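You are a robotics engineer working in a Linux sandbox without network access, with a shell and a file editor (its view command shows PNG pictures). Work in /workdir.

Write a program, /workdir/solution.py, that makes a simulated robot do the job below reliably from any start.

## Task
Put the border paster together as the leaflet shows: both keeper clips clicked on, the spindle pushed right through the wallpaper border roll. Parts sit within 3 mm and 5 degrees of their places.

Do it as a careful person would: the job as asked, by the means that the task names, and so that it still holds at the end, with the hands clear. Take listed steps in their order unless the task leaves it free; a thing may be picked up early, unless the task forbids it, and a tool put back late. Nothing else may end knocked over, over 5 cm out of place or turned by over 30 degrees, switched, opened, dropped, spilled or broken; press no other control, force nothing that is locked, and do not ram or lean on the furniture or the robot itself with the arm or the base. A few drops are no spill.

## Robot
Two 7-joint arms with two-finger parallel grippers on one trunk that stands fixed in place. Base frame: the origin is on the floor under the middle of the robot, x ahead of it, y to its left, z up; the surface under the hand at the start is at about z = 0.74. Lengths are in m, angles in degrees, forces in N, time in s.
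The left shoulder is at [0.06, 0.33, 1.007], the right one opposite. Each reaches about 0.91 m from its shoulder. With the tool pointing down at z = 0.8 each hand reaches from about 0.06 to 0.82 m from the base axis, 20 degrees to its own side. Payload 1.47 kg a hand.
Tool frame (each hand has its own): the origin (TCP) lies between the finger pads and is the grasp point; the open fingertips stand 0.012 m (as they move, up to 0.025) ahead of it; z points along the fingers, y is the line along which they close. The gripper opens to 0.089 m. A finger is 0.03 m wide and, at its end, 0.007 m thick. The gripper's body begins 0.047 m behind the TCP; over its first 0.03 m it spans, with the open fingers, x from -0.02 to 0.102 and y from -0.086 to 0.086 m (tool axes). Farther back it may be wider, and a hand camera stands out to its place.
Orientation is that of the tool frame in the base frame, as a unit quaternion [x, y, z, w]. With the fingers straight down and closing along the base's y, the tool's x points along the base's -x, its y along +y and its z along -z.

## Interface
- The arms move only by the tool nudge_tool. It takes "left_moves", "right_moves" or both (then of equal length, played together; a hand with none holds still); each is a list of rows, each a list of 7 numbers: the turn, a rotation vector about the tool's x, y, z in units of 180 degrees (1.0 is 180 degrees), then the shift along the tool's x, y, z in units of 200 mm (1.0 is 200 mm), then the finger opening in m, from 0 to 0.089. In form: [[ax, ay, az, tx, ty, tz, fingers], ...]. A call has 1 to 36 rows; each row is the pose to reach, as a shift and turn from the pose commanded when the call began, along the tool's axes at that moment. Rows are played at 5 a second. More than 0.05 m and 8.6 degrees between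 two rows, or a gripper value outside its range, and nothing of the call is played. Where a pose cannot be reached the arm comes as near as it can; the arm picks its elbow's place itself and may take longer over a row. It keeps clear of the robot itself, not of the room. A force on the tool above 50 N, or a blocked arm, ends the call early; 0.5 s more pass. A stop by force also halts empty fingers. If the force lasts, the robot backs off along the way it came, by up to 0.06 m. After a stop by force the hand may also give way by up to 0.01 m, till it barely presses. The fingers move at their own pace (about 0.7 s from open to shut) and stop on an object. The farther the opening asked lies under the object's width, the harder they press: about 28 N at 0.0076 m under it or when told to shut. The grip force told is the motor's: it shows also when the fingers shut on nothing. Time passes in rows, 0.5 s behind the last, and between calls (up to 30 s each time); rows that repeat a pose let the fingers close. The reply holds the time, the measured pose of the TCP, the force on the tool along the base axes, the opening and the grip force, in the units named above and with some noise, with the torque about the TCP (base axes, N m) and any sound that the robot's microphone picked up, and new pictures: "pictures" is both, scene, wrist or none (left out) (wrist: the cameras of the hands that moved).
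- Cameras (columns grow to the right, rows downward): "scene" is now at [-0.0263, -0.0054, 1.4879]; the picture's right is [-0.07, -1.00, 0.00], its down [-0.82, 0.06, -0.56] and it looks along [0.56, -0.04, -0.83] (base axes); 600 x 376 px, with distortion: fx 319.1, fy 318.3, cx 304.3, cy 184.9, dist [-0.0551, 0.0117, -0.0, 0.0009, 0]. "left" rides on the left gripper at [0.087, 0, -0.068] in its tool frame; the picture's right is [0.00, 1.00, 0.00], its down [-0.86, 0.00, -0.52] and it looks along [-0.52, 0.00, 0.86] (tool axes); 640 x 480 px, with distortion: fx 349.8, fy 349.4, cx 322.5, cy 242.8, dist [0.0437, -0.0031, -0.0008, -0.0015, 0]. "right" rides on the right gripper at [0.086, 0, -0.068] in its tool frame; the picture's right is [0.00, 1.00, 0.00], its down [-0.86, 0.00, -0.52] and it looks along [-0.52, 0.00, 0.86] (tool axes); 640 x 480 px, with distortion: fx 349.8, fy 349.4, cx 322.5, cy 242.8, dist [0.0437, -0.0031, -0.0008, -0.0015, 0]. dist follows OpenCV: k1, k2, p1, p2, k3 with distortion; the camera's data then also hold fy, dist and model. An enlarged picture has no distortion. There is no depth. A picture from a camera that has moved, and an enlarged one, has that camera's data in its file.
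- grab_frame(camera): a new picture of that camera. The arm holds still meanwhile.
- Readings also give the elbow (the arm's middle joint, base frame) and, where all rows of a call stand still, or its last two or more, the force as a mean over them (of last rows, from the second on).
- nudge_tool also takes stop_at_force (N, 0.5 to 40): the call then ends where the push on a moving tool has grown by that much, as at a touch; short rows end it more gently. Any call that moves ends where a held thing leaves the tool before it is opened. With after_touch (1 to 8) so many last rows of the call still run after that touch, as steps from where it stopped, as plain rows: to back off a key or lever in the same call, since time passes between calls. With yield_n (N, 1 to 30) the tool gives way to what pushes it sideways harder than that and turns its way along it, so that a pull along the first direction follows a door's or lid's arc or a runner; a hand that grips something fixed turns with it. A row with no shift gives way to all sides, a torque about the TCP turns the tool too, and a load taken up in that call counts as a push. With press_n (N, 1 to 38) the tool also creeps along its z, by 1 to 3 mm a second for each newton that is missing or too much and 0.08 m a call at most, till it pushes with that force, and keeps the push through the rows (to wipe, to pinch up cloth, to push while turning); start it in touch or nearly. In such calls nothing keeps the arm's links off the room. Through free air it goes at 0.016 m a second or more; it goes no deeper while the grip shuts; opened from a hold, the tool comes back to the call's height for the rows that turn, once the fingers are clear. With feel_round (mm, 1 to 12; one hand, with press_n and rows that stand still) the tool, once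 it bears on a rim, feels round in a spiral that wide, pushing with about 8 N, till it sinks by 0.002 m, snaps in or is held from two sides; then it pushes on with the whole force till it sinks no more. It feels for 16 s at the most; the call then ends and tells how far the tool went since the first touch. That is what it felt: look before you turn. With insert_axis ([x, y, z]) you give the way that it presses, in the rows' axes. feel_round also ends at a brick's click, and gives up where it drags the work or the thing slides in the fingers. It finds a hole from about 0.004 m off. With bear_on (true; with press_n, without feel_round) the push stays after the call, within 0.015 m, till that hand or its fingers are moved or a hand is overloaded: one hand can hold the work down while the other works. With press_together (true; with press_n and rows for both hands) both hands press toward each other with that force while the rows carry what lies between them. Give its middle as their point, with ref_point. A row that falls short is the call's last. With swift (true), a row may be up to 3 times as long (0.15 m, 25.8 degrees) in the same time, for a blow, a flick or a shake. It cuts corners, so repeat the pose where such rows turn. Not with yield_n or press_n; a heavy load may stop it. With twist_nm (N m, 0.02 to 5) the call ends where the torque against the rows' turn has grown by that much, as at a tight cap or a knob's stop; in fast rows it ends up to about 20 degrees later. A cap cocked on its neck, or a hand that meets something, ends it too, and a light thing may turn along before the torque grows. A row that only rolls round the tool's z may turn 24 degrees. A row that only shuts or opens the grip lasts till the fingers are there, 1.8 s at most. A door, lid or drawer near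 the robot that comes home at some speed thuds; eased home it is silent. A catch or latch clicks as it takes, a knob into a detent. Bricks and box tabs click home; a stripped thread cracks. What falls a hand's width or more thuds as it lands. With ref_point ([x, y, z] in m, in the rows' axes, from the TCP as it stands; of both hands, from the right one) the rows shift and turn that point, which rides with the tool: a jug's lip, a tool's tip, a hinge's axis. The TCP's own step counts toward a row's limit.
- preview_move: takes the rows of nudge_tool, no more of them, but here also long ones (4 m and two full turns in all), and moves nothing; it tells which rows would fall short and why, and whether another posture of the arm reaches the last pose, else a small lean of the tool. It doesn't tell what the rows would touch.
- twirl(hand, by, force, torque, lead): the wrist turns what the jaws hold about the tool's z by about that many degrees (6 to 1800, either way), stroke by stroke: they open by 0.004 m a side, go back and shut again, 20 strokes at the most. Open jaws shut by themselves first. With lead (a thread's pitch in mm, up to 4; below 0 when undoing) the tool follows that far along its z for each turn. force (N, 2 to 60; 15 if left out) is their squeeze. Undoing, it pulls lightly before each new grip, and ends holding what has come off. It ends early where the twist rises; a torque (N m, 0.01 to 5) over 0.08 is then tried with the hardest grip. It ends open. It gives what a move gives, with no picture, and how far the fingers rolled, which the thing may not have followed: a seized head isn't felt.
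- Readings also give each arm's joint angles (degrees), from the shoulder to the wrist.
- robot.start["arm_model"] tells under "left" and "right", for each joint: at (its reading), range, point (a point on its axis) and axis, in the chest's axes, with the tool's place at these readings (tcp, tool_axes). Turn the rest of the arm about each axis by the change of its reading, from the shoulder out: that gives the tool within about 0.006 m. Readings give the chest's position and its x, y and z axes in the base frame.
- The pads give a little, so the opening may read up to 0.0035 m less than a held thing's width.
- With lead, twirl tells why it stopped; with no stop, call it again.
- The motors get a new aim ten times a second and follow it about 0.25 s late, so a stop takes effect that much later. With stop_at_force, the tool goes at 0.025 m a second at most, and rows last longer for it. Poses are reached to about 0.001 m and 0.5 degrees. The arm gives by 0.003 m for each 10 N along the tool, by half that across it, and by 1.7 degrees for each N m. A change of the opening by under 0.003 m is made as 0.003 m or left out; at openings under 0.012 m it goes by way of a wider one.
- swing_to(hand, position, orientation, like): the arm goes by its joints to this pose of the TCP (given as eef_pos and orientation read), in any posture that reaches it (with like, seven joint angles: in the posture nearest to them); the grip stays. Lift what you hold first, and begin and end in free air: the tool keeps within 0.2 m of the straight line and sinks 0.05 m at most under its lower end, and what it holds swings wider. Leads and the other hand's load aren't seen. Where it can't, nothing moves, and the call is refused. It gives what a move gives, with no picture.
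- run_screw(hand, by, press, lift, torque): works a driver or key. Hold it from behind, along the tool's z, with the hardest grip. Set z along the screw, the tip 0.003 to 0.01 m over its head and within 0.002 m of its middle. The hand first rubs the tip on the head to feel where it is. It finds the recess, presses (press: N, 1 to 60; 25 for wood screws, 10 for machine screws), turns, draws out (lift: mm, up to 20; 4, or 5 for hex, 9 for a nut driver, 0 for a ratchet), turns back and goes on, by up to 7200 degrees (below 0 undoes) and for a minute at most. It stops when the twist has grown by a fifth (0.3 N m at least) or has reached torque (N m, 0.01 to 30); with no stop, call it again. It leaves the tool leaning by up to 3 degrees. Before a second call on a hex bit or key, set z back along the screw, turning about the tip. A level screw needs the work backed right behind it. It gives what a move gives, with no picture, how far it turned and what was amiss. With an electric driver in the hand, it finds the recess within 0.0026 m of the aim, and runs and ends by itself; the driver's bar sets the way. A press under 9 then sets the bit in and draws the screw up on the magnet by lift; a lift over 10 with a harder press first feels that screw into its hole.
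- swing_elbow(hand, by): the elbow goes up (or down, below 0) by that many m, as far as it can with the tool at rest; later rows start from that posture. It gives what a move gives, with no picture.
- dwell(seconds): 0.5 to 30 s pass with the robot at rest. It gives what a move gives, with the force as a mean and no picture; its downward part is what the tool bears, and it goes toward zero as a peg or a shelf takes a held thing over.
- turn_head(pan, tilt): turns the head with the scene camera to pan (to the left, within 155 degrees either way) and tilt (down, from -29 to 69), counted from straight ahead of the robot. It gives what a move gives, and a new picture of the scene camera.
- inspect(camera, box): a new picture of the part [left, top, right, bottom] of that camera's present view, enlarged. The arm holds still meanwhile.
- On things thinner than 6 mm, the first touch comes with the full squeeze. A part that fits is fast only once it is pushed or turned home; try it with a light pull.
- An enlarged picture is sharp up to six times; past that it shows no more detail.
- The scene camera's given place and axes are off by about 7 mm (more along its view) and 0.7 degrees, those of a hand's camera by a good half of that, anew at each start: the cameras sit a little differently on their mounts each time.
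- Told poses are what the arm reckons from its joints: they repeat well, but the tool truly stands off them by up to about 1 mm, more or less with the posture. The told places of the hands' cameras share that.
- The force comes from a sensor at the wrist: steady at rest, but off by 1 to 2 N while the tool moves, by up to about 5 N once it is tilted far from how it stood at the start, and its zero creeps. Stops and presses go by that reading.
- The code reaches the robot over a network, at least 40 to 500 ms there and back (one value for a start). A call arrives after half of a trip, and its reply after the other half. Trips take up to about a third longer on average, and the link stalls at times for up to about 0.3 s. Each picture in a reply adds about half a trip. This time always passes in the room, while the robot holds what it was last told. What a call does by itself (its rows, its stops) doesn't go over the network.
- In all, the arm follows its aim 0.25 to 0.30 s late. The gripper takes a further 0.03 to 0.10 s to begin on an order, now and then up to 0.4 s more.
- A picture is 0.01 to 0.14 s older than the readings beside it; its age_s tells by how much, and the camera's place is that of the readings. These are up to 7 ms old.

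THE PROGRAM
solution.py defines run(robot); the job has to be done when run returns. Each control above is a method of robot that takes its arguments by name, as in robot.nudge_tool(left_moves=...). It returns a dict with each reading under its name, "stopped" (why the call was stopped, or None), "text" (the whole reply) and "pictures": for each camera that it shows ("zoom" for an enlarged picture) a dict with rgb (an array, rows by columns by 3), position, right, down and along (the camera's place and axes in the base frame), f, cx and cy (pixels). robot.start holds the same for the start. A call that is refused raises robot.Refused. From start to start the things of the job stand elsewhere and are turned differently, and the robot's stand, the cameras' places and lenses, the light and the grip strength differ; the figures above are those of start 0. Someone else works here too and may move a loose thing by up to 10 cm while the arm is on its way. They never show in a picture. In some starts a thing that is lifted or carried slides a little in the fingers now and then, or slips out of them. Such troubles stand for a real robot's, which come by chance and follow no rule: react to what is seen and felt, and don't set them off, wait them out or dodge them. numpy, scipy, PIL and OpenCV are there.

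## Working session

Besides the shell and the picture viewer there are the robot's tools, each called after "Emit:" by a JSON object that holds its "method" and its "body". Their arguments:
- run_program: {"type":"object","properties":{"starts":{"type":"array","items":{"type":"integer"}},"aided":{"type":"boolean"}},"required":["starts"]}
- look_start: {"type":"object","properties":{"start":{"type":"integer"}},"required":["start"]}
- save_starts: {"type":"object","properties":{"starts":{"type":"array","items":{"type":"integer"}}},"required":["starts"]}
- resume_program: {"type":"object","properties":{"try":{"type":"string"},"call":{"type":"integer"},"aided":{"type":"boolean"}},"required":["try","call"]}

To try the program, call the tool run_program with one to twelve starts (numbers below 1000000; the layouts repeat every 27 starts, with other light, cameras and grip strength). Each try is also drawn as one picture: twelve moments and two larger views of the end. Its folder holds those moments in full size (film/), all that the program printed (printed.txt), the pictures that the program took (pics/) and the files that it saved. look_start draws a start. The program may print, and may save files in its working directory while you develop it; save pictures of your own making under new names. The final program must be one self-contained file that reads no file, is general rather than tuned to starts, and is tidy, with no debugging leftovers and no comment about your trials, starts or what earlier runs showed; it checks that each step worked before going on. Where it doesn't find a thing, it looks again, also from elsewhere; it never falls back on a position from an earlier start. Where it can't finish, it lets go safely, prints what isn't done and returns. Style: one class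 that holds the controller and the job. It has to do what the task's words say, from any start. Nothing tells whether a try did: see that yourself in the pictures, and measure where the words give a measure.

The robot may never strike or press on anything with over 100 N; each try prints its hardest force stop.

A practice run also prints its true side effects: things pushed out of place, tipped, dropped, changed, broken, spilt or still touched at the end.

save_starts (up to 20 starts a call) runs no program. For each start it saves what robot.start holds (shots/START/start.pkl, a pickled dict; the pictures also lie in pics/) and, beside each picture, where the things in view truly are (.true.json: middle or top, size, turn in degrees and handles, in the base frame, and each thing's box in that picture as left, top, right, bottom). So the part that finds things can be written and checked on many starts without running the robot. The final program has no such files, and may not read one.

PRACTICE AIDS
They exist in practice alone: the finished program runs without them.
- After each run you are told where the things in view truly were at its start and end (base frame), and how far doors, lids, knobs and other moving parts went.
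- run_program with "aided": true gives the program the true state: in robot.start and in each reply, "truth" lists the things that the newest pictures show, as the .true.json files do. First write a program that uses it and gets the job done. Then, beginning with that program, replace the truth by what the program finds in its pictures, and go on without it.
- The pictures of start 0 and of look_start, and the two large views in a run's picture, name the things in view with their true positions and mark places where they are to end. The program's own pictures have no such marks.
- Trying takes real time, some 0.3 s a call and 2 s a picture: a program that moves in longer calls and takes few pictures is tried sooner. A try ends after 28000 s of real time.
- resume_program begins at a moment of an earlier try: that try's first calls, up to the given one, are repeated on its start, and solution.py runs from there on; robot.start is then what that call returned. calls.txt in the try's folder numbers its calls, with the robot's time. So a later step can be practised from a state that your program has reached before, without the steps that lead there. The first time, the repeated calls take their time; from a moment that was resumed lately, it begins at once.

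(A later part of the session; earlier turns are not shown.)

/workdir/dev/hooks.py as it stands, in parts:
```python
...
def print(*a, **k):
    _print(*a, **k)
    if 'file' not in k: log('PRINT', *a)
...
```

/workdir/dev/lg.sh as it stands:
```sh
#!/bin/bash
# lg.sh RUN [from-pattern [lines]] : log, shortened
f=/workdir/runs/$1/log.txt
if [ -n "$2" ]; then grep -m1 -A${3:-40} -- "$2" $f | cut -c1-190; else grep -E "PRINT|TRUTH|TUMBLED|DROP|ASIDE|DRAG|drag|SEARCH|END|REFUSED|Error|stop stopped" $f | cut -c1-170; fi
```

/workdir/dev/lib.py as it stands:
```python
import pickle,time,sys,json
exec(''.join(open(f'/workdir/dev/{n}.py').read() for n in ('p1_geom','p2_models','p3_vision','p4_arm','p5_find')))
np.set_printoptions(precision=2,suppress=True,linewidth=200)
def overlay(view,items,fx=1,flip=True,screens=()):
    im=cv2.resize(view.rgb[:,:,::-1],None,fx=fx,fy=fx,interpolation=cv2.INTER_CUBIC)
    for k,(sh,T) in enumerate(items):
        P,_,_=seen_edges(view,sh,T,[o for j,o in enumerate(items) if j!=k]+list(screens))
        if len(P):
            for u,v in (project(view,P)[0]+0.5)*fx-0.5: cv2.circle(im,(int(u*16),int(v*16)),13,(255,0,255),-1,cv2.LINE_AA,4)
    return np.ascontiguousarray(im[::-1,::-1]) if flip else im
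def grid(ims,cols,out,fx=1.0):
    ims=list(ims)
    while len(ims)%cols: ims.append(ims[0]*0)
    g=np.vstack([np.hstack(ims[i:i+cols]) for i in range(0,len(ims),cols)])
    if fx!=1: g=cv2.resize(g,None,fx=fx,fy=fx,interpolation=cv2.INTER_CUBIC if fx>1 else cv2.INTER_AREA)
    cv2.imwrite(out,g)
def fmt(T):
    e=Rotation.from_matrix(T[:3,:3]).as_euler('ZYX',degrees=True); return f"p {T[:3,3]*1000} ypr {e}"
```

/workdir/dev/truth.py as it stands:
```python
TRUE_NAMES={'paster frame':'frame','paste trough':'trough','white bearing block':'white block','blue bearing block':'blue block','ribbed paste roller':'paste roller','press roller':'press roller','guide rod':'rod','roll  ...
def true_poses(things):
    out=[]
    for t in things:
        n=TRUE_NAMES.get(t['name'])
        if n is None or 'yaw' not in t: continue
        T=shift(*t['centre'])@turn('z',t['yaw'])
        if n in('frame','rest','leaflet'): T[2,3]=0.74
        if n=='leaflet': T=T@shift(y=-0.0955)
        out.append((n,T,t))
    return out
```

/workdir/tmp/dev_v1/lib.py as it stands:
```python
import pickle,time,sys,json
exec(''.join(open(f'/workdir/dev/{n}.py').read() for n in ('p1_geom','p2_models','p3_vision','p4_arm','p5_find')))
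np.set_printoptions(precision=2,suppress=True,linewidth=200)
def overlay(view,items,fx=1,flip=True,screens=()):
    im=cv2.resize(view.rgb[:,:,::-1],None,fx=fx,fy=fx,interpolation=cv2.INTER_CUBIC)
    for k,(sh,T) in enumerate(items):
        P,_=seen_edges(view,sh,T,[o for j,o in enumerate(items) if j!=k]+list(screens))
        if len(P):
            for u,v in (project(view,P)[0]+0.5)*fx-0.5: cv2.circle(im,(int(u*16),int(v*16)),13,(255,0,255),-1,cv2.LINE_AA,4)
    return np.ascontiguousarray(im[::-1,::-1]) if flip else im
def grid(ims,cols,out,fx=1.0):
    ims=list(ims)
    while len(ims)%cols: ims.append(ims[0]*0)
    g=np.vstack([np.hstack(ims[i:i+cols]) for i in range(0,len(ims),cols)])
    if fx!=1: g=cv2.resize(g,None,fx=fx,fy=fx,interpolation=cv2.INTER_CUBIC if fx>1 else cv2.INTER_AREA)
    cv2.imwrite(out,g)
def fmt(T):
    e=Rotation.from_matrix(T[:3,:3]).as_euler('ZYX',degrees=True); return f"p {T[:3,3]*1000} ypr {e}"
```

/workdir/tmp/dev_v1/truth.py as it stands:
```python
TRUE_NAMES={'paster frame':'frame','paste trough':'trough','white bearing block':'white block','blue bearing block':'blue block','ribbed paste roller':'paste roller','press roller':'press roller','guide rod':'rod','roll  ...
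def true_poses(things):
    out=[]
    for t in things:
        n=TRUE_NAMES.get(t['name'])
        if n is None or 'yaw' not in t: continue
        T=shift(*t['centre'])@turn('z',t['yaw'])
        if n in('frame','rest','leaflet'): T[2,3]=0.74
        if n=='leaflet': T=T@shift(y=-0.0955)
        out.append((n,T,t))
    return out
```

```bash
cd /workdir; dev/lg.sh 025_start164 "STEP trough" 22; echo; dev/lg.sh 025_start167 "STEP rod" 50; echo; grep -B8 -A14 "REFUSED" runs/025_start168/log.txt | cut -c1-190
```

```text
[79] STEP trough #38
[122]   took right cost 0.0 tilt 0 gaps 24/8 g 56.2 F 23.2 q [8, 11, 0, 139, 0, 30, 102]
[125]   at lift #45 held 0.82/387 slid [-0.2, 0.3, -0.1]
[132]   #50 held 0.42/381 slid [2.9, 0.9, -1.9] off [-2.5, -0.4, 106.3, 0.1, -1.9, -0.4] lag [-0.3, -0.6, -0.6]
[132] PRINT Setback: the trough has slid in the fingers.
[145]    #55 feel 4 stop short 21.8 [0.2, 0.2, -0.3]
[149] SEARCH frame #58
[152] SEARCH trough #61
[167]   #68 TUMBLED trough [0.478, -0.266, 0.756] yaw 86 tilt 0 slope 0.00 0.84/1277 true [] 6s
[167] STEP trough #68
[189]   took right cost 0.0 tilt 0 gaps 24/8 g 56.2 F 23.1 q [9, 12, 0, 139, 0, 30, 102]
[192]   at lift #76 held 0.75/411 slid [-0.5, -0.0, 0.2]
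[199]   #81 held 0.79/397 slid [-0.5, 0.0, 0.2] off [0.8, 0.3, 107.2, 0.1, 0.1, -0.3] lag [0.0, 0.2, -0.4]
[205]   #83 held 0.88/330 slid [0.1, -0.1, 0.1] off [-0.5, 0.4, 20.3, 0.1, 0.1, 0.2] lag [-0.5, 0.0, 0.1]
[210]   #86 held 0.87/305 slid [0.0, -0.0, 0.0] off [-0.3, 0.4, -0.2, -0.0, 0.1, 0.2] lag [-0.3, 0.3, 1.2]
[214]   #90 fitted 0.89/338 [-0.5, 0.5, 0.2, -0.2, 0.5, 0.2] true 
[214] STEP white block 1 #90
[230]   took right cost 0.4 tilt 0 gaps 24/8 g 18.7 F 22.9 q [65, 15, 0, 134, 0, 30, -20]
[233]   at lift #99 held 0.89/245 slid [-0.6, 0.4, 0.5]
[238]   #104 held 0.98/245 slid [-0.5, 2.3, 0.9] off [0.3, -0.4, 76.7, 1.1, 0.1, 0.1] lag [-0.2, -0.2, -0.0]
[246]   #107 held 0.90/45 slid [-0.2, 0.1, 0.2] off [-0.3, -0.1, -0.2, 0.3, 0.1, 0.1] lag [-0.1, 0.2, 1.5]
[251]   #111 fitted 0.97/158 [-0.2, -0.0, -0.1, -0.3, 0.1, 0.0] true 
[251] STEP white block 2 #111

[597] STEP rod #293
[611]   took left cost 0.7 tilt 0 gaps 24/8 g 13.2 F 27.8 q [-3, 16, 0, 133, 0, 31, 23]
[614]   at lift #300 held 0.90/192 slid [0.3, -0.3, 0.1]
[618]   #304 held 0.93/192 slid [0.3, -0.6, 0.3] off [0.8, 1.0, 60.4, -0.0, -0.2, 0.3] lag [0.6, 0.9, -0.4]
[622]   #306 held 0.95/194 slid [0.0, -0.3, 0.2] off [-0.0, -0.0, 28.3, 0.1, -0.2, 0.1] lag [0.0, -0.2, -0.0]
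[628]    #308 feel 6 stop short 2.1 [0.2, 0.4, -0.1]
[628]   #309 held 0.90/195 slid [-0.1, -0.4, 0.4] off [0.5, -0.3, 0.7, 0.1, -0.6, 0.1] lag [0.5, 0.2, 0.0]
[633]   #313 fitted 0.81/183 [0.4, 0.5, 0.1, -0.1, -0.2, 1.4] true 
[633] DRAG #313 [-78.  60.  64.] [-7.5, -12.9, 0.0, 0.0, 0.0, 15.0]
[647]   took left cost 0.0 tilt 0 gaps 13/0 g 12.0 F 27.9 q [38, -8, 0, 153, 0, 35, 142]
[650]    #320 dragplay 14 [-1.5, 5.7, 1.2] [-0.16, 0.07, -0.72] lag [0.9, -0.3, 0.5, -0.1, 0.4, 1.2]
[655]   dragged [419.2   62.5  740.48] 27.89 
[655] STEP roll #324
[673]   took right cost 0.4 tilt 0 gaps 24/8 g 52.8 F 27.6 q [-4, 10, 0, 140, 0, 30, -81]
[676]   at lift #332 held 0.92/345 slid [0.4, -0.7, -0.0]
[682]   #337 held 0.83/345 slid [0.4, -0.7, 0.1] off [1.1, -0.4, 98.7, 0.1, 0.1, 0.1] lag [0.3, -0.2, 0.8]
[687]   #339 held 0.91/345 slid [0.0, -0.0, -0.1] off [0.1, -0.5, 20.9, 0.1, 0.2, 0.1] lag [0.2, -0.5, 0.5]
[692]    #341 feel 6 ran short 2.9 [-0.6, -0.5, 1.8]
[692]   #342 held 0.89/331 slid [0.2, -0.2, -0.1] off [0.6, 0.5, 1.5, 0.1, 0.0, 0.2] lag [0.7, 0.0, 2.8]
[697]   #346 fitted 0.81/411 [0.1, 0.6, 0.8, -0.0, -0.1, 0.2] true 
[697] STEP spindle #346
[715]   took left cost 3.4 tilt 0 gaps 24/8 g 21.6 F 27.8 q [4, -18, 0, 170, 0, 28, 76]
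[718]   at lift #355 held 0.90/106 slid [0.2, 0.2, 0.5]
[724]   #359 held 0.86/118 slid [0.5, -0.1, 0.6] off [192.0, -0.6, 81.9, 0.1, 0.1, 0.1] lag [-0.0, -0.5, 0.1]
[729]   #361 held 0.87/118 slid [0.5, -0.2, 0.5] off [192.1, -0.4, 0.3, 0.1, 0.1, 0.1] lag [0.1, -0.2, 0.2]
[749]   #368 held 0.79/15 slid [0.2, 0.1, 0.1] off [0.2, -0.5, 0.4, 0.1, -0.0, 0.4] lag [1.6, 0.2, 0.4]
[754]   #372 fitted 1.00/36 [0.1, 0.1, 0.1, -0.0, 0.1, -0.0] true 
[761]   #377 fitted 0.77/405 [0.7, 0.3, -0.1, 1.6, -1.1, 0.3] true 
[770]   #382 NOTSEEN 0.67/515 [0.3, 0.1, 0.5, -0.4, -0.1, 0.8] true 
[770] PRINT Setback: the rod did not stay at its place.
[770] SEARCH frame #382
[784]   #388 NOTSEEN 0.69/353 [-0.1, 1.4, -0.9, -0.6, -0.2, -0.4] true 
[784] SEARCH rod #388
[787]   #390 discover new rod unfound []
[787] STEP rod #390
[810]   took left cost 1.4 tilt 0 gaps 24/8 g 13.6 F 28.0 q [36, 7, 0, 136, 0, 38, -117]
[812]   at lift #398 held 0.93/193 slid [0.1, -0.5, 0.2]
[813]   #401 held 0.95/193 slid [0.1, -0.4, -0.1] off [0.1, -0.8, 61.1, -0.0, 0.2, -0.3] lag [0.1, -0.6, 0.5]
[817]   #403 held 0.96/193 slid [0.0, -0.1, 0.1] off [-0.3, 0.1, 27.9, -0.0, 0.2, -0.4] lag [0.3, -0.0, 0.2]
[822]   #406 held 0.94/193 slid [-0.1, -0.2, 0.3] off [0.0, -0.3, 0.4, -0.1, 0.4, -0.1] lag [0.1, -0.5, 1.3]
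[827]   #410 fitted 0.80/199 [-0.0, 0.8, 0.1, -0.1, 0.2, 0.2] true 
[832] PRINT The paster is put together.
[832] END cpu 472 MB 438

[146]   #55 fitted 0.97/367 [-0.3, 0.6, 0.6, -0.3, 0.7, -0.0] true 
[146] STEP white block 1 #55
[167]   took left cost 0.4 tilt 0 gaps 24/8 g 18.7 F 27.7 q [38, 46, 0, 83, 0, 51, 1]
[170]   at lift #64 held 0.98/245 slid [-0.2, 0.5, 0.5]
[174]   #68 held 0.99/245 slid [-0.2, 0.4, 0.6] off [-0.4, 0.1, 78.2, -0.5, 0.0, -0.4] lag [0.3, 0.3, 0.2]
[182]   #71 held 0.87/53 slid [0.3, -0.2, 0.3] off [-0.4, -0.9, -0.0, -0.4, 0.1, 0.1] lag [0.2, 0.5, 1.6]
[188]   #75 fitted 0.85/150 [-0.4, -0.7, 0.3, 0.3, -0.0, -0.0] true 
[188] STEP white block 2 #75
[191]    REFUSED swing_to it found no way there; nothing moved
[209]   took right cost 0.4 tilt 0 gaps 24/8 g 18.7 F 28.0 q [-5, 32, 0, 108, 0, 41, -15]
[213]   at lift #85 held 0.94/243 slid [-0.0, 0.1, 0.3]
[216]   #89 held 0.98/243 slid [-0.1, 0.2, 0.3] frame [1.1, 0.1, -0.5, 0.1, 0.0, -0.1] off [0.9, 0.1, 78.8, -0.2, 0.1, -0.1] lag [0.2, -0.3, -0.7]
[226]    #91 feel 6 ran short 2.3 [-0.5, 2.1, 3.3]
[226]   #92 held 0.85/44 slid [0.3, -0.2, 0.4] frame [-0.8, 0.0, 0.9, -0.0, -0.0, -0.0] off [-0.3, -0.2, -0.0, -0.4, -0.1, 0.1] lag [-0.8, 0.2, 2.2]
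[232]   #96 fitted 0.95/130 [-0.4, -0.0, 0.2, 0.2, 0.6, 0.0] true 
[232] STEP paste roller #96
[257]   took right cost 1.2 tilt 15 gaps 24/8 g 43.9 F 27.3 q [48, 60, 0, 58, 13, 53, 127]
[260]   at lift #105 held 0.90/253 slid [0.2, 0.1, 0.2]
[265]   #110 held 0.90/253 slid [0.2, 0.0, 0.1] off [-1.1, 0.2, 85.1, 0.1, 0.3, -0.0] lag [0.4, -0.2, 0.8]
[270]   #112 held 0.85/239 slid [-0.0, -0.1, -0.1] frame [-0.0, -0.0, -1.0, -0.0, -0.0, 0.0] off [-0.2, 0.3, 26.4, 0.1, -0.2, -0.0] lag [0.2, -0.2, -0.6]
[276]   #115 held 0.85/186 slid [0.4, -0.2, 0.5] off [-0.2, -0.3, -0.2, 0.0, 0.3, -0.1] lag [-0.4, 0.4, 1.5]
[283]   #119 fitted 0.93/208 [-0.1, -0.2, -0.4, -0.0, 0.7, -0.1] true 
[283] STEP blue block 2 #119
--
[389]   took left cost 1.2 tilt 15 gaps 24/8 g 23.9 F 27.8 q [4, 27, 0, 113, 23, 40, -100]
[392]   at lift #165 held 0.91/165 slid [-0.3, 0.1, 0.5]
[396]   #169 held 0.92/165 slid [-0.3, 0.5, 0.3] frame [0.7, 0.3, 0.7, -0.1, -0.0, 0.1] off [0.0, 0.6, 39.9, -0.0, 0.4, 0.0] lag [0.8, -0.1, -0.0]
[404]   #172 held 0.95/164 slid [-0.2, 0.2, 0.4] off [-0.4, -0.7, -1.0, 0.1, 0.3, 0.0] lag [0.2, 0.5, 0.4]
[410]   #176 fitted 0.86/247 [-0.2, -0.6, -1.2, -0.1, -0.2, 0.0] true 
[410] STEP clip 1 #176
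[432]   took right cost 2.2 tilt 15 gaps 24/8 g 17.9 F 27.5 q [8, 24, 0, 124, 27, 22, 115]
[435]   at lift #184 held 1.00/156 slid [-0.1, 0.0, 0.2]
[441]    REFUSED swing_to it found no way there; nothing moved
[441] PRINT Setback: found no way for the arm.
[453]    #191 feel 4 stop short 1.9 [0.0, 0.2, 0.4]
[458] SEARCH frame #194
[462] STEP clip 2 #197
[480]   took right cost 2.2 tilt 15 gaps 24/8 g 17.9 F 28.3 q [-1, 14, 0, 141, -31, 12, 54]
[483]   at lift #204 held 0.97/158 slid [-0.1, 0.4, -0.4]
[488]   #208 held 0.90/158 slid [0.3, 1.0, -2.1] off [-0.0, -0.3, 21.2, 2.0, -0.0, -0.4] lag [-0.0, -0.2, -0.2]
[494]    #210 feel 14 ran short 7.0 [-4.4, -3.4, 7.6]
[500]    #214 eased [0.3, -1.6, -0.9]
[500]   #215 held 0.90/158 slid [-0.1, 0.2, 0.2] off [0.3, 0.1, 6.7, -0.2, 0.2, -0.2] lag [0.1, 0.2, -1.0]
[505]   #218 held 0.91/157 slid [0.0, -0.0, -0.2] off [0.2, 0.1, 21.7, -0.0, 0.0, -0.2] lag [0.1, -0.3, -0.4]
[523]    #230 heard: snap
[525]    #230 press True [-11.1, -7.9, 20.6] lag [0.0, 0.0, 18.4]
[532]    #235 eased [-1.8, -1.4, 3.0]
```

```bash
cd /workdir; grep -H " press " runs/02[1-5]*/log.txt | sed 's/runs.//; s/.log.txt//' | cut -c1-110; dev/lg.sh 025_start168 "STEP clip 2" 32
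```

```text
021_start111:[70]   #38 discover new paste roller roll white block 1 spindle wiper blue block 1 pot clip 1 pre
021_start111:[340] STEP press roller #170
021_start111:[442]    #219 press True [-4.9, 3.6, 14.1] lag [-0.6, 0.1, 8.1]
021_start111:[481]    #244 press True [-5.8, 4.4, 16.9] lag [0.3, 0.7, 8.1]
021_start116:[76]   #38 discover new white block 1 clip 1 press roller rod roll blue block 1 wiper trough pot 
021_start116:[449] STEP press roller #188
021_start116:[455]   #191 observe press roller  moved spindle9
021_start116:[529]    #227 press True [-6.2, -6.8, 19.6] lag [-0.3, -0.1, 11.5]
021_start116:[590]    #263 press True [-8.0, 8.1, 19.3] lag [-0.0, 0.0, 11.5]
021_start121:[82]   #39 discover new clip 1 paste roller white block 1 roll trough spindle blue block 1 wiper 
021_start121:[337] STEP press roller #156
021_start121:[430]    #200 press True [-7.8, 5.0, 20.9] lag [0.3, 0.7, 10.0]
021_start121:[472]    #224 press True [-2.8, 4.3, 15.5] lag [0.2, 0.9, 9.3]
021_start123:[76]   #38 discover new roll clip 1 paste roller white block 1 trough spindle blue block 1 press 
021_start123:[324] STEP press roller #158
021_start123:[394]    #193 press True [-5.1, -4.3, 17.7] lag [0.1, -1.1, 10.1]
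021_start123:[452]    #231 press True [-6.1, -6.3, 18.5] lag [0.0, 0.5, 11.5]
021_start124:[66]   #38 discover new white block 1 wiper roll press roller spindle clip 1 blue block 1 trough 
021_start124:[287] STEP press roller #152
021_start124:[359]    #192 press True [-7.0, -4.6, 17.2] lag [0.2, 0.0, 11.9]
021_start124:[400]    #222 press True [-7.2, -8.4, 18.9] lag [0.4, -0.4, 15.3]
021_start127:[79]   #38 discover new roll white block 1 paste roller wiper blue block 1 trough clip 1 rod pot 
021_start127:[343] STEP press roller #157
021_start127:[428]    #203 press True [-8.5, -9.8, 21.2] lag [-0.3, 0.6, 11.2]
021_start127:[494]    #240 press True [-5.3, -8.1, 20.2] lag [-0.5, -0.1, 10.6]
022_start135:[82]   #38 discover new white block 1[0, 0, 0] paste roller[0, 0, 1] spindle[0, 0, -1] clip 1[-1,
022_start135:[538] STEP press roller #242
022_start135:[650]    #298 press True [-6.3, -6.2, 15.8] lag [0.7, 0.1, 9.2]
022_start135:[762]    #360 press False [-13.4, -7.6, 30.1] lag [-0.4, 0.6, 14.6]
022_start135:[883]    #425 press True [-1.5, -2.5, 15.7] lag [-0.1, 1.5, 8.6]
022_start137:[73]   #38 discover new spindle[0, 0, 1] rod[0, 0, 0] clip 1[1, 0, 0] roll[0, 0, 1] paste roller[
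022_start139:[74]   #38 discover new roll[0, 0, 1] wiper[0, -1, 1] press roller[0, 1, -1] clip 1[0, 0, 0] rod[
022_start139:[614] STEP press roller #316
022_start139:[629] DROP press roller #324 0.55
022_start139:[632] PRINT Setback: the press roller slipped out of the fingers.
022_start139:[637]   #329 TRUTH press roller is 13 off, at [0.436, 0.095, 0.752] 156.0 52
022_start139:[637] SEARCH press roller #329
022_start139:[640]   #331 discover new press roller[0, 0, 1] unfound []
022_start139:[640]   #331 observe press roller [0, 0, 1] moved press roller14
022_start139:[640] STEP press roller #331
022_start139:[816]    #417 press False [-9.8, -6.8, 30.1] lag [-2.0, 0.2, 17.9]
022_start139:[910]   #471 observe clip 1 [0, 0, 0] moved frame4 press roller4 white block 14 blue block 14 tro
022_start139:[965]    #504 press True [-6.7, -6.4, 18.5] lag [0.5, 0.1, 11.7]
022_start139:[1040]    #544 press True [2.1, -1.7, 0.3] lag [-0.3, 1.1, -0.2]
022_start141:[60]   #33 discover new white block 1[0, 1, 0] spindle[0, 1, 0] clip 1[-1, 0, 0] roll[-1, 0, 0] p
022_start141:[697] STEP press roller #329
022_start141:[706]   #333 observe press roller [0, 1, -1] moved rod4
022_start141:[810]    #385 press True [-0.4, 0.2, 0.7] lag [0.0, 0.0, 0.0]
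022_start141:[854]    #413 press True [-7.3, -2.7, 16.9] lag [-0.2, 0.5, 12.3]
023_start139:[1116]   #3 TRUTH press roller is 206 off, at [0.474, 0.148, 0.752] 172.0 53
024_start145:[79]   #38 discover new wiper roll paste roller white block 1 clip 1 spindle blue block 1 trough 
024_start145:[383] STEP press roller #159
024_start145:[453]    #196 press True [-7.3, 8.9, 22.3] lag [0.1, 0.3, 12.3]
024_start145:[493]    #221 press True [-8.0, -3.2, 14.1] lag [-0.2, 0.6, 8.5]
024_start145:[631]   #294 observe frame  moved frame4 wiper8 paste roller5 white block 15 clip 15 blue block 1
024_start146:[90]   #38 discover new paste roller white block 1 wiper spindle clip 1 roll blue block 1 trough 
024_start146:[479] STEP press roller #189
024_start146:[578]    #235 press True [-5.4, 7.8, 18.7] lag [-0.3, -0.2, 8.4]
024_start147:[74]   #38 discover new clip 1 white block 1 roll paste roller spindle blue block 1 wiper trough 
024_start147:[302] STEP press roller #151
024_start147:[367]    #187 press True [-6.5, 5.1, 19.4] lag [0.2, -0.7, 11.5]
024_start147:[405]    #212 press True [-6.9, 1.8, 19.4] lag [-0.2, -0.4, 10.3]
024_start147:[509]   #272 observe frame  moved frame5 clip 15 white block 15 paste roller6 blue block 19 wiper
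024_start149:[86]   #38 discover new white block 1 clip 1 spindle paste roller roll blue block 1 trough pot wh
024_start149:[355] STEP press roller #153
024_start149:[361]   #156 observe press roller  moved rod16
024_start149:[441]    #197 press True [-7.5, 4.3, 17.7] lag [-0.1, 0.3, 9.8]
024_start149:[485]    #221 press True [-4.1, 1.7, 17.4] lag [-0.5, -0.7, 8.1]
024_start152:[86]   #38 discover new spindle clip 1 roll paste roller white block 1 blue block 1 press roller 
024_start152:[502] STEP press roller #217
024_start152:[586]    #255 press True [-7.1, 5.8, 18.7] lag [-0.7, 0.7, 10.3]
024_start152:[641]    #286 press True [-4.8, -4.1, 17.1] lag [0.1, 1.4, 9.2]
024_start154:[87]   #38 discover new paste roller wiper white block 1 roll trough spindle clip 1 blue block 1 
024_start154:[355] STEP press roller #156
024_start154:[428]    #192 press True [-5.4, -9.5, 17.9] lag [-0.6, 0.4, 9.9]
024_start154:[471]    #216 press True [-6.6, 2.9, 16.0] lag [0.5, 0.7, 7.5]
025_start162:[78]   #38 discover new paste roller clip 1 white block 1 wiper press roller roll spindle trough 
025_start162:[634] STEP press roller #285
025_start162:[716]    #333 press True [-6.4, -6.0, 17.4] lag [-0.0, -0.1, 10.5]
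025_start162:[756]    #359 press True [-4.4, -3.6, 17.2] lag [0.1, 1.0, 8.6]
025_start163:[74]   #38 discover new paste roller spindle roll wiper rod blue block 1 white block 1 trough cli
025_start163:[308] STEP press roller #157
025_start163:[380]    #196 press True [-6.4, 6.7, 16.9] lag [0.1, 0.2, 8.3]
025_start163:[416]    #221 press True [-5.0, -5.0, 17.4] lag [0.5, 0.7, 8.4]
025_start164:[79]   #38 discover new wiper white block 1 roll paste roller rod spindle blue block 1 trough pot
025_start164:[484] STEP press roller #215
025_start164:[555]    #253 press True [-6.4, -6.5, 19.6] lag [-0.3, 0.2, 9.5]
025_start164:[605]    #283 press True [-5.6, 7.1, 19.3] lag [0.2, -0.3, 11.5]
025_start166:[82]   #38 discover new white block 1 wiper roll rod clip 1 press roller spindle blue block 1 tro
025_start166:[407] STEP press roller #179
025_start166:[492]    #226 press True [-3.9, -5.0, 16.4] lag [-0.9, 1.1, 11.0]
025_start166:[535]    #253 press True [-9.1, -5.3, 20.1] lag [-0.3, 0.1, 10.0]
025_start167:[81]   #38 discover new roll clip 1 white block 1 paste roller wiper spindle trough blue block 1 
025_start167:[380] STEP press roller #174
025_start167:[456]    #212 press True [-4.7, 7.5, 19.6] lag [0.4, -0.4, 9.9]
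025_start167:[512]    #247 press True [-6.7, 5.4, 18.6] lag [0.3, 0.1, 10.1]
025_start168:[72]   #33 discover new paste roller white block 1 wiper roll spindle clip 1 pot press roller whi
025_start168:[365] STEP press roller #157
025_start168:[375]   #161 observe press roller  moved rod5
025_start168:[525]    #230 press True [-11.1, -7.9, 20.6] lag [0.0, 0.0, 18.4]
025_start168:[580]    #261 press True [-8.3, -4.2, 18.6] lag [-0.1, 0.6, 14.3]
[462] STEP clip 2 #197
[480]   took right cost 2.2 tilt 15 gaps 24/8 g 17.9 F 28.3 q [-1, 14, 0, 141, -31, 12, 54]
[483]   at lift #204 held 0.97/158 slid [-0.1, 0.4, -0.4]
[488]   #208 held 0.90/158 slid [0.3, 1.0, -2.1] off [-0.0, -0.3, 21.2, 2.0, -0.0, -0.4] lag [-0.0, -0.2, -0.2]
[494]    #210 feel 14 ran short 7.0 [-4.4, -3.4, 7.6]
[500]    #214 eased [0.3, -1.6, -0.9]
[500]   #215 held 0.90/158 slid [-0.1, 0.2, 0.2] off [0.3, 0.1, 6.7, -0.2, 0.2, -0.2] lag [0.1, 0.2, -1.0]
[505]   #218 held 0.91/157 slid [0.0, -0.0, -0.2] off [0.2, 0.1, 21.7, -0.0, 0.0, -0.2] lag [0.1, -0.3, -0.4]
[523]    #230 heard: snap
[525]    #230 press True [-11.1, -7.9, 20.6] lag [0.0, 0.0, 18.4]
[532]    #235 eased [-1.8, -1.4, 3.0]
[536]   #239 fitted 0.86/204 [-0.0, -0.4, 0.4, 0.5, 0.1, -0.5] true 
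[536] STEP clip 1 #239
[554]   took right cost 1.9 tilt 0 gaps 24/8 g 17.9 F 28.5 q [10, 29, 0, 112, 0, 39, 141]
[557]   at lift #247 held 0.96/158 slid [-0.1, 0.2, 0.0]
[563]   #251 held 0.95/159 slid [0.2, 1.6, 0.8] off [-0.2, 0.3, 19.6, 0.8, 0.0, -0.1] lag [-0.0, 0.3, -0.5]
[578]    #261 heard: snap
[580]    #261 press True [-8.3, -4.2, 18.6] lag [-0.1, 0.6, 14.3]
[586]    #266 eased [2.5, 0.2, 1.6]
[591]   #270 fitted 0.98/226 [-0.0, 0.7, 0.6, 0.4, 0.1, -0.0] true 
[591] STEP wiper #270
[608]   took right cost 4.5 tilt 0 gaps 24/5 g 14.0 F 27.8 q [7, 64, 0, 50, 0, 66, 99]
[612]   at lift #277 held 0.93/297 slid [0.2, -0.0, 0.2]
[620]   #282 held 0.95/297 slid [0.0, 0.2, 0.0] off [-0.1, -0.4, 68.7, 0.2, 0.1, 0.0] lag [0.1, -0.5, 0.5]
[624]   #284 held 0.99/298 slid [-0.1, 0.2, -0.0] off [-0.1, 0.3, 32.1, 0.2, 0.0, -0.0] lag [-0.1, 0.2, -0.4]
[629]   #287 held 0.95/262 slid [0.1, -0.1, -0.1] off [-0.7, 0.3, 0.1, 0.3, -0.1, -0.0] lag [-0.6, 0.5, 1.5]
[635]   #291 fitted 0.94/347 [-0.6, 0.1, 0.2, -0.1, -0.1, 0.0] true 
[635] ASIDE spindle #291 [525. 238. 772.] -86
[647]   #295 observe spindle  moved rod4
[657]   took left cost 0.8 tilt 0 gaps 24/8 g 7.5 F 27.6 q [8, 49, 0, 74, 0, 57, 101]
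[660]   at lift #299 held 0.94/164 slid [0.2, 0.0, -0.3]
[668]    #303 feel 4 stop short 1.5 [0.4, -0.6, 0.1]
[672] ASIDE rod #307 [594. 250. 772.] -86
```

```bash
cd /workdir; python3 - <<'EOF'
import pickle
V=pickle.load(open('runs/025_start167/views.pkl','rb')); print([v['n'] for v in V if v['n']>370])
EOF
python3 dev/rv.py 025_start167 378 380 382 388 2>&1 | tail -1
```

```text
[372, 373, 377, 378, 380, 382, 384, 386, 388, 390, 394, 398, 401, 403, 406, 410]
```

View /workdir/tmp/v.png

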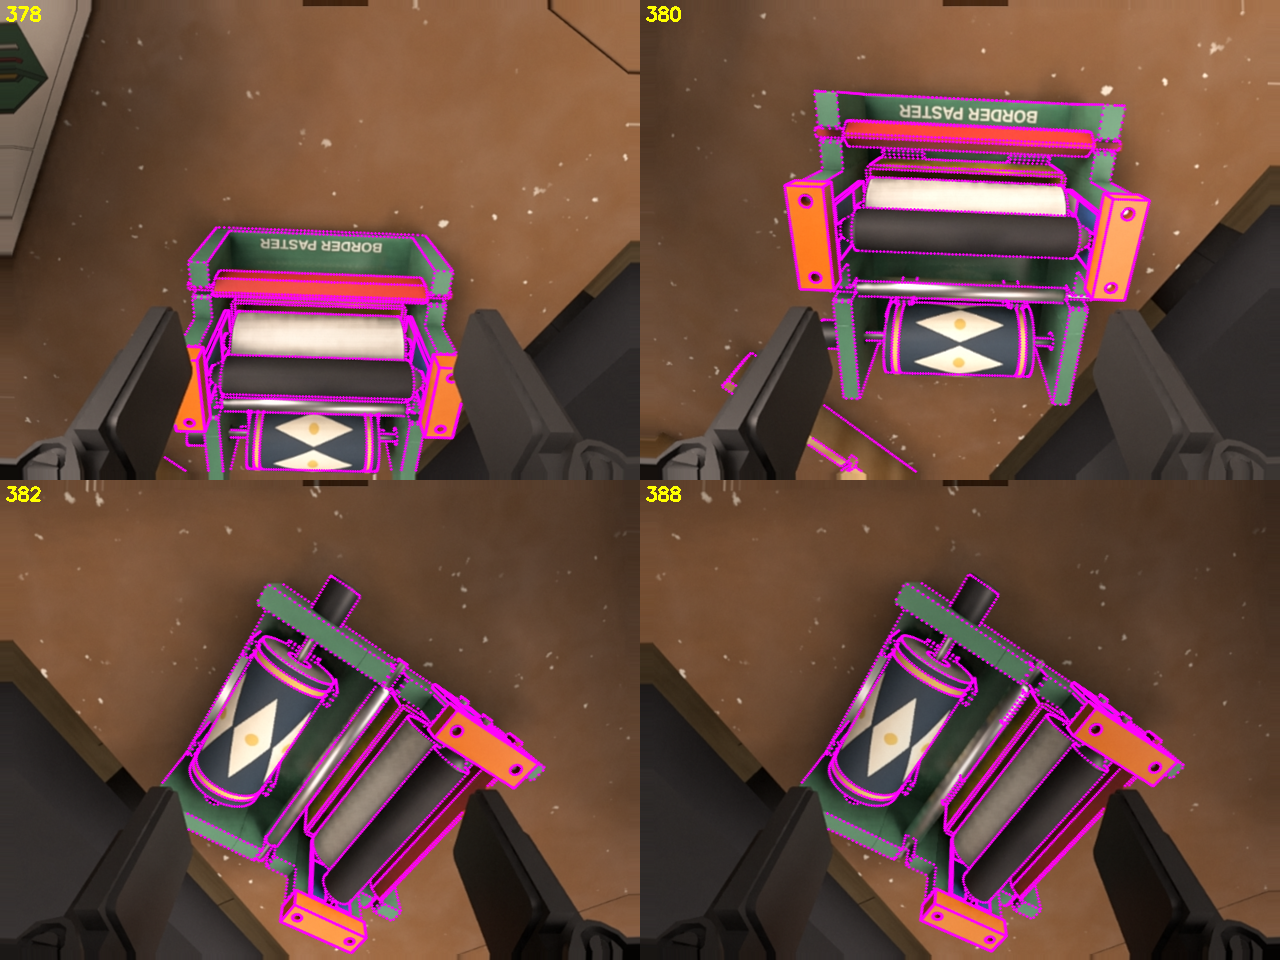

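```bash
cd /workdir; grep -h "fitted\|NOTSEEN" runs/022_start141/log.txt | tail -8; grep -B6 -A12 "STEP rod" runs/022_start141/log.txt | cut -c1-170 | tail -40; cat dev/p3_vision.py
```

```text
[697]   #329 fitted 0.91/292 [-0.3, -0.6, 0.7, 1.1, -0.2, -0.1] true [0, 1, -1]
[733]   #347 fitted 0.87/246 [-0.3, -0.0, -0.8, -0.1, 0.1, 0.1] true [1, 2, 0]
[823]   #393 fitted 0.81/506 [-0.4, -0.1, 0.4, -0.3, -2.5, -0.2] true [0, 1, 0]
[861]   #421 fitted 1.00/227 [-0.0, 0.9, 0.5, -0.4, -0.2, 0.1] true [-1, 0, 0]
[897]   #441 fitted 0.83/342 [-0.5, -0.1, 1.2, 0.8, 0.1, 0.1] true [0, 0, 0]
[1018]   #492 fitted 0.57/189 [0.2, -0.8, 0.1, 0.2, -0.5, -0.3] true [-5, 0, -69]
[1090]   #525 fitted 0.80/334 [-0.2, 0.1, 1.0, 0.0, -0.1, 0.2] true [0, 0, 0]
[1144]   #552 fitted 0.90/55 [0.2, 0.1, -0.0, -0.0, 0.8, 0.1] true [1, 1, 1]
[897] ASIDE spindle #441 [525. 237. 772.] -86
[917]   took left cost 0.7 tilt 0 gaps 24/8 g 7.6 F 26.9 q [8, 49, 0, 74, 0, 57, 101]
[924]    #452 feel 4 stop short 2.5 [0.1, -0.3, 0.2]
[927] ASIDE rod #456 [595. 250. 771.] -86
[950]   took left cost 0.8 tilt 0 gaps 24/8 g 13.2 F 27.2 q [5, 44, 0, 87, 0, 50, 3]
[960]    #468 feel 4 stop short 2.0 [-0.4, -0.2, 0.2]
[964] STEP rod #472
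[978]    REFUSED swing_to it found no way there; nothing moved
[994]   took right cost 4.9 tilt 30 gaps 24/5 g 13.6 F 27.0 q [42, 67, 0, 47, 31, 50, -69]
[1000] DROP rod #483 0.98
[1003] PRINT Setback: the rod slipped out of the fingers.
[1003] SEARCH frame #485
[1008]   #488 TRUTH rod is 69 off, at [0.749, -0.001, 0.809] -95.0 60
[1018]   #492 fitted 0.57/189 [0.2, -0.8, 0.1, 0.2, -0.5, -0.3] true [-5, 0, -69]
[1018] SEARCH roll #492
[1024] DRAG #495 [78. 60. 64.] [7.5, -12.9, 0.0, 0.0, 0.0, -15.0]
[1045]   took right cost 0.0 tilt 15 gaps 13/0 g 12.0 F 27.2 q [20, 62, 0, 50, -8, 55, 29]
[1048]    #502 dragplay 14 [3.7, -2.0, 1.7] [-0.11, 0.28, 0.75] lag [2.5, 0.2, -0.9, 0.2, 0.1, -1.3]
[1052]   dragged [718.31 -14.04 740.77] -108.52 [-1, 0, 1]


# ---------------------------------------------------------------- pictures

SHARP, ROUGH = 4, 18


def make_view(picture, pose, doubt, tint):
    """A picture without distortion, its camera's pose, by how many pixels that may mislead, and the table's tint."""
    lens = np.array([[picture["f"], 0, picture["cx"]], [0, picture.get("fy", picture["f"]), picture["cy"]], [0, 0, 1]])
    rgb = np.ascontiguousarray(picture["rgb"])
    source = cv2.initUndistortRectifyMap(lens, np.array(picture.get("dist", [0] * 5), float), None, lens,
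                                         rgb.shape[1::-1], cv2.CV_32FC2)[0]
    valid = np.all((source > 3) & (source < np.array(rgb.shape[1::-1]) - 4), axis=2)
    rgb = cv2.remap(rgb, source, None, cv2.INTER_CUBIC, borderMode=cv2.BORDER_REPLICATE)
    return SimpleNamespace(rgb=rgb, valid=valid, lens=lens, pose=pose, screens=[], layers={}, doubt=doubt, tint=tint)


def told_pose(picture):
    pose = shift(*picture["position"])
    pose[:3, :3] = Rotation.from_matrix(np.array([picture[key] for key in ("right", "down", "along")]).T).as_matrix()
    return pose


def project(view, points):
    """Pixels and depths of points."""
    local = (np.atleast_2d(points) - view.pose[:3, 3]) @ view.pose[:3, :3]
    depth = np.maximum(local[:, 2], 5 * MM)
    return local[:, :2] / depth[:, None] * view.lens.diagonal()[:2] + view.lens[:2, 2], depth


def rays(view, pixels):
    flat = (np.atleast_2d(pixels) - view.lens[:2, 2]) / view.lens.diagonal()[:2]
    return unit(np.c_[flat, np.ones(len(flat))]) @ view.pose[:3, :3].T


def on_level(view, pixels, height):
    ray = rays(view, pixels)
    return view.pose[:3, 3] + ray * (height - view.pose[2, 3]) / np.minimum(ray[:, 2:], -0.05)


def in_picture(view, points):
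    column, row = np.clip(project(view, points)[0], 0, np.array(view.valid.shape[::-1]) - 1).round().astype(int).T
    return view.valid[row, column]


def hidden(eye, points, shape, pose, margin=-0.15 * MM):
    """Which of the points the model hides from the eye."""
    sights, middle = eye - points, eye - pose[:3, 3]
    near = middle @ middle - (sights @ middle) ** 2 / np.einsum("ij,ij->i", sights, sights) < (shape.radius + 5 * MM) ** 2
    result = np.zeros(len(points), bool)
    if near.any():
        normals = np.float32(pose[:3, :3] @ shape.planes[:, :3].T)
        height = np.float32(points[near] - pose[:3, 3]) @ normals + np.float32(shape.planes[:, 3] - margin)
        rate = np.float32(sights[near]) @ normals
        rate[np.abs(rate) < 1e-9] = 1e-9
        crossing = -height / rate
        enter = np.maximum.reduceat(np.where(rate < 0, crossing, 0), shape.firsts, axis=1)
        leave = np.minimum.reduceat(np.where(rate > 0, crossing, 1), shape.firsts, axis=1)
        result[near] = (np.maximum(enter, 0) < np.minimum(leave, 1)).any(axis=1)
    return result


def seen_edges(view, shape, pose, screens=()):
    """Points on the edges and outlines that the view should show, their directions, and how vague they are."""
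    eye = view.pose[:3, 3]
    points, ways, haze = [shape.edge_points], [shape.edge_ways], [0.0] * len(shape.edge_points)
    for piece in shape.lathes:
        local, up = apply(inverse(pose @ piece.pose), eye), (pose @ piece.pose)[2, :3]
        for (x0, r0), (x1, r1) in zip(piece.profile, piece.profile[1:]):
            if x1 - x0 < 3 * MM:
                continue
            facing, girth = local[1:], 1.0
            cosine = (r0 + (r1 - r0) / (x1 - x0) * (local[0] - x0)) / np.hypot(*facing)
            if max(r0, r1) < STEEL_RADIUS * MM:
                # Steel seems to end where it mirrors the horizon.
                facing, girth, cosine = unit(facing) + unit(up[1:]), STEEL_GIRTH, 0.66
            for side in (-1, 1) if abs(cosine) < 1 else ():
                phase = heading(facing) * DEG + side * np.arccos(cosine)
                ends = apply(piece.pose, np.outer([r0, r1], [0, np.cos(phase), np.sin(phase)]) * girth + [[x0, 0, 0], [x1, 0, 0]])
                points.append(along(*ends, shape.step))
                ways.append(np.tile(unit(ends[1] - ends[0]), (len(points[-1]), 1)))
                haze += [0.22 * r0 * (girth > 1)] * len(points[-1])
    points, ways = apply(pose, np.vstack(points)), np.vstack(ways) @ pose[:3, :3].T
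    keep = in_picture(view, points)
    keep &= np.linalg.norm(np.cross(unit(points - eye), ways), axis=1) > 0.2
    keep[keep] = ~hidden(eye, points[keep], shape, pose)
    for other, other_pose in list(screens) + view.screens + [(rider, pose @ place) for rider, place in shape.riders]:
        keep[keep] = ~hidden(eye, points[keep], other, other_pose, 0.3 * MM)
    return points[keep], ways[keep], np.array(haze)[keep]


def softened(view, blur):
    """The picture as lightness and two colour channels, blurred."""
    if blur not in view.layers:
        lab = cv2.cvtColor(view.rgb.astype(np.float32) / 255, cv2.COLOR_RGB2Lab)
        view.layers[blur] = cv2.GaussianBlur(lab * np.float32([1, 1.3, 1.3]), (0, 0), blur)
    return view.layers[blur]


def edge_matches(view, points, ways, haze, reach):
    """Looks across each edge for the nearest clear step in the picture."""
    pixels, depth = project(view, points)
    tangent = unit(project(view, points + ways * 0.1 * MM)[0] - pixels)
    normal = tangent[:, ::-1] * [1, -1]
    size = np.median(depth) / view.lens[0, 0]
    spans = np.maximum(2.5, np.hypot(reach, 1.5 * haze) / size)
    span = spans.max()
    stride = 2 ** max(0, int(np.ceil(np.log2(span / 7))))
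    offsets = np.arange(-int(span / stride) - 2, int(span / stride) + 3) * stride
    image = softened(view, 0.6 * stride)
    profile = 0
    for aside in (-1.5, 0, 1.5):
        spots = pixels[:, None] + normal[:, None] * offsets[:, None] + tangent[:, None] * aside * stride
        profile = profile + cv2.remap(image, spots.astype(np.float32), None, cv2.INTER_LINEAR,
                                      borderMode=cv2.BORDER_REPLICATE) / 3
    slope = np.linalg.norm(profile[:, 2:] - profile[:, :-2], axis=2)
    before, middle, after = slope[:, :-2], slope[:, 1:-1], slope[:, 2:]
    place = offsets[2:-2] + stride * np.clip(0.5 * (before - after) / np.minimum(before - 2 * middle + after, -1e-6), -1, 1)
    merit = np.where((middle >= before) & (middle >= after), middle ** 2 / (middle ** 2 + 36), 0)
    best = np.argmax(merit * np.exp(-(place / spans[:, None]) ** 2), axis=1)
    rows = np.arange(len(points))
    found = pixels + normal * place[rows, best, None]
    # The edge found lies in a plane through the eye; a point's miss is its distance from that plane.
    across = unit(np.cross(rays(view, found), rays(view, found + tangent)))
    return SimpleNamespace(points=points, ways=ways, across=across, eye=np.tile(view.pose[:3, 3], (len(points), 1)),
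                           weight=merit[rows, best], noise=np.hypot(np.hypot(0.12 * MM, 0.35 * size), haze))


def gather_matches(views, shape, pose, reach, screens=()):
    matches = []
    for view in views:
        points, ways, haze = seen_edges(view, shape, pose, screens)
        if len(points):
            matches.append(edge_matches(view, points, ways, haze, reach))
    if not matches:
        return None
    return SimpleNamespace(**{key: np.concatenate([getattr(match, key) for match in matches])
                              for key in vars(matches[0])})


def fit_edges(views, shape, pose, spread, reach, screens=(), axes=None, change=np.zeros(6)):
    """Fits a model's pose to pictures.

    spread tells how far the pose may be off: turns about and shifts along axes
    (those of the base, at the model, if none are given). The result's share is
    the part of the model's visible edges that the pictures bear out.
    """
    axes = shift(*pose[:3, 3]) if axes is None else axes
    body = inverse(axes) @ pose
    prior = 1 / np.asarray(spread, float) ** 2
    reaches = [reach * 0.6 ** step for step in range(9) if reach * 0.6 ** step > 0.6 * MM] + [0.6 * MM] * 2
    for reach in reaches:
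        pose = axes @ twist(change) @ body
        match = gather_matches(views, shape, pose, reach, screens)
        if match is None or len(match.points) < 10:
            return SimpleNamespace(pose=pose, share=0.0, count=0, doubt=np.asarray(spread))
        points = apply(inverse(axes @ twist(change)), match.points)
        across, eye = match.across @ axes[:3, :3], apply(inverse(axes), match.eye)
        for width in (0.8, 0.6, 0.4, 0.3):
            moved = apply(twist(change), points)
            miss = np.sum((moved - eye) * across, axis=1)
            scale = np.maximum(match.noise * 1.5, reach * width)
            # Neighbouring points err together, so each counts for a fraction only.
            weight = 0.1 * match.weight / (1 + (miss / scale) ** 2) ** 2 / scale ** 2
            slopes = np.c_[np.cross(moved - change[3:], across), across]
            normal = slopes.T @ (slopes * weight[:, None]) + np.diag(prior)
            change = change - np.linalg.solve(normal, slopes.T @ (weight * miss) + prior * change)
    # The few edges at the ends of a long part count for more than the many along it.
    lengthwise = np.abs(match.ways @ pose[:3, 0]) > 0.7
    counts = np.where(lengthwise, lengthwise.sum(), len(miss) - lengthwise.sum())
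    share = np.average((np.abs(miss) < 2.5 * match.noise) & (match.weight > 0.15), weights=(counts + 10.0) ** -0.5)
    return SimpleNamespace(pose=axes @ twist(change) @ body, share=share, count=len(miss),
                           doubt=np.sqrt(np.linalg.inv(normal).diagonal()))


def best_fit(views, shape, pose, spread, reach, screens, nudges, axes=None):
    """The best of fits begun at the pose and beside it, as one edge is easily taken for the next."""
    best = fit_edges(views, shape, pose, spread, reach, screens, axes)
    for nudge, side in itertools.product(nudges, (1, -1)):
        least_gain = max(0.015, 0.012 * (max(nudge[3:]) - 9))
        if best.share + least_gain < 0.945:
            fit = fit_edges(views, shape, pose, spread, reach, screens, axes, side * np.array(nudge) * ([DEG] * 3 + [MM] * 3))
            if fit.share > best.share + least_gain and fit.count > 0.7 * best.count:
                best = fit
    return best
```

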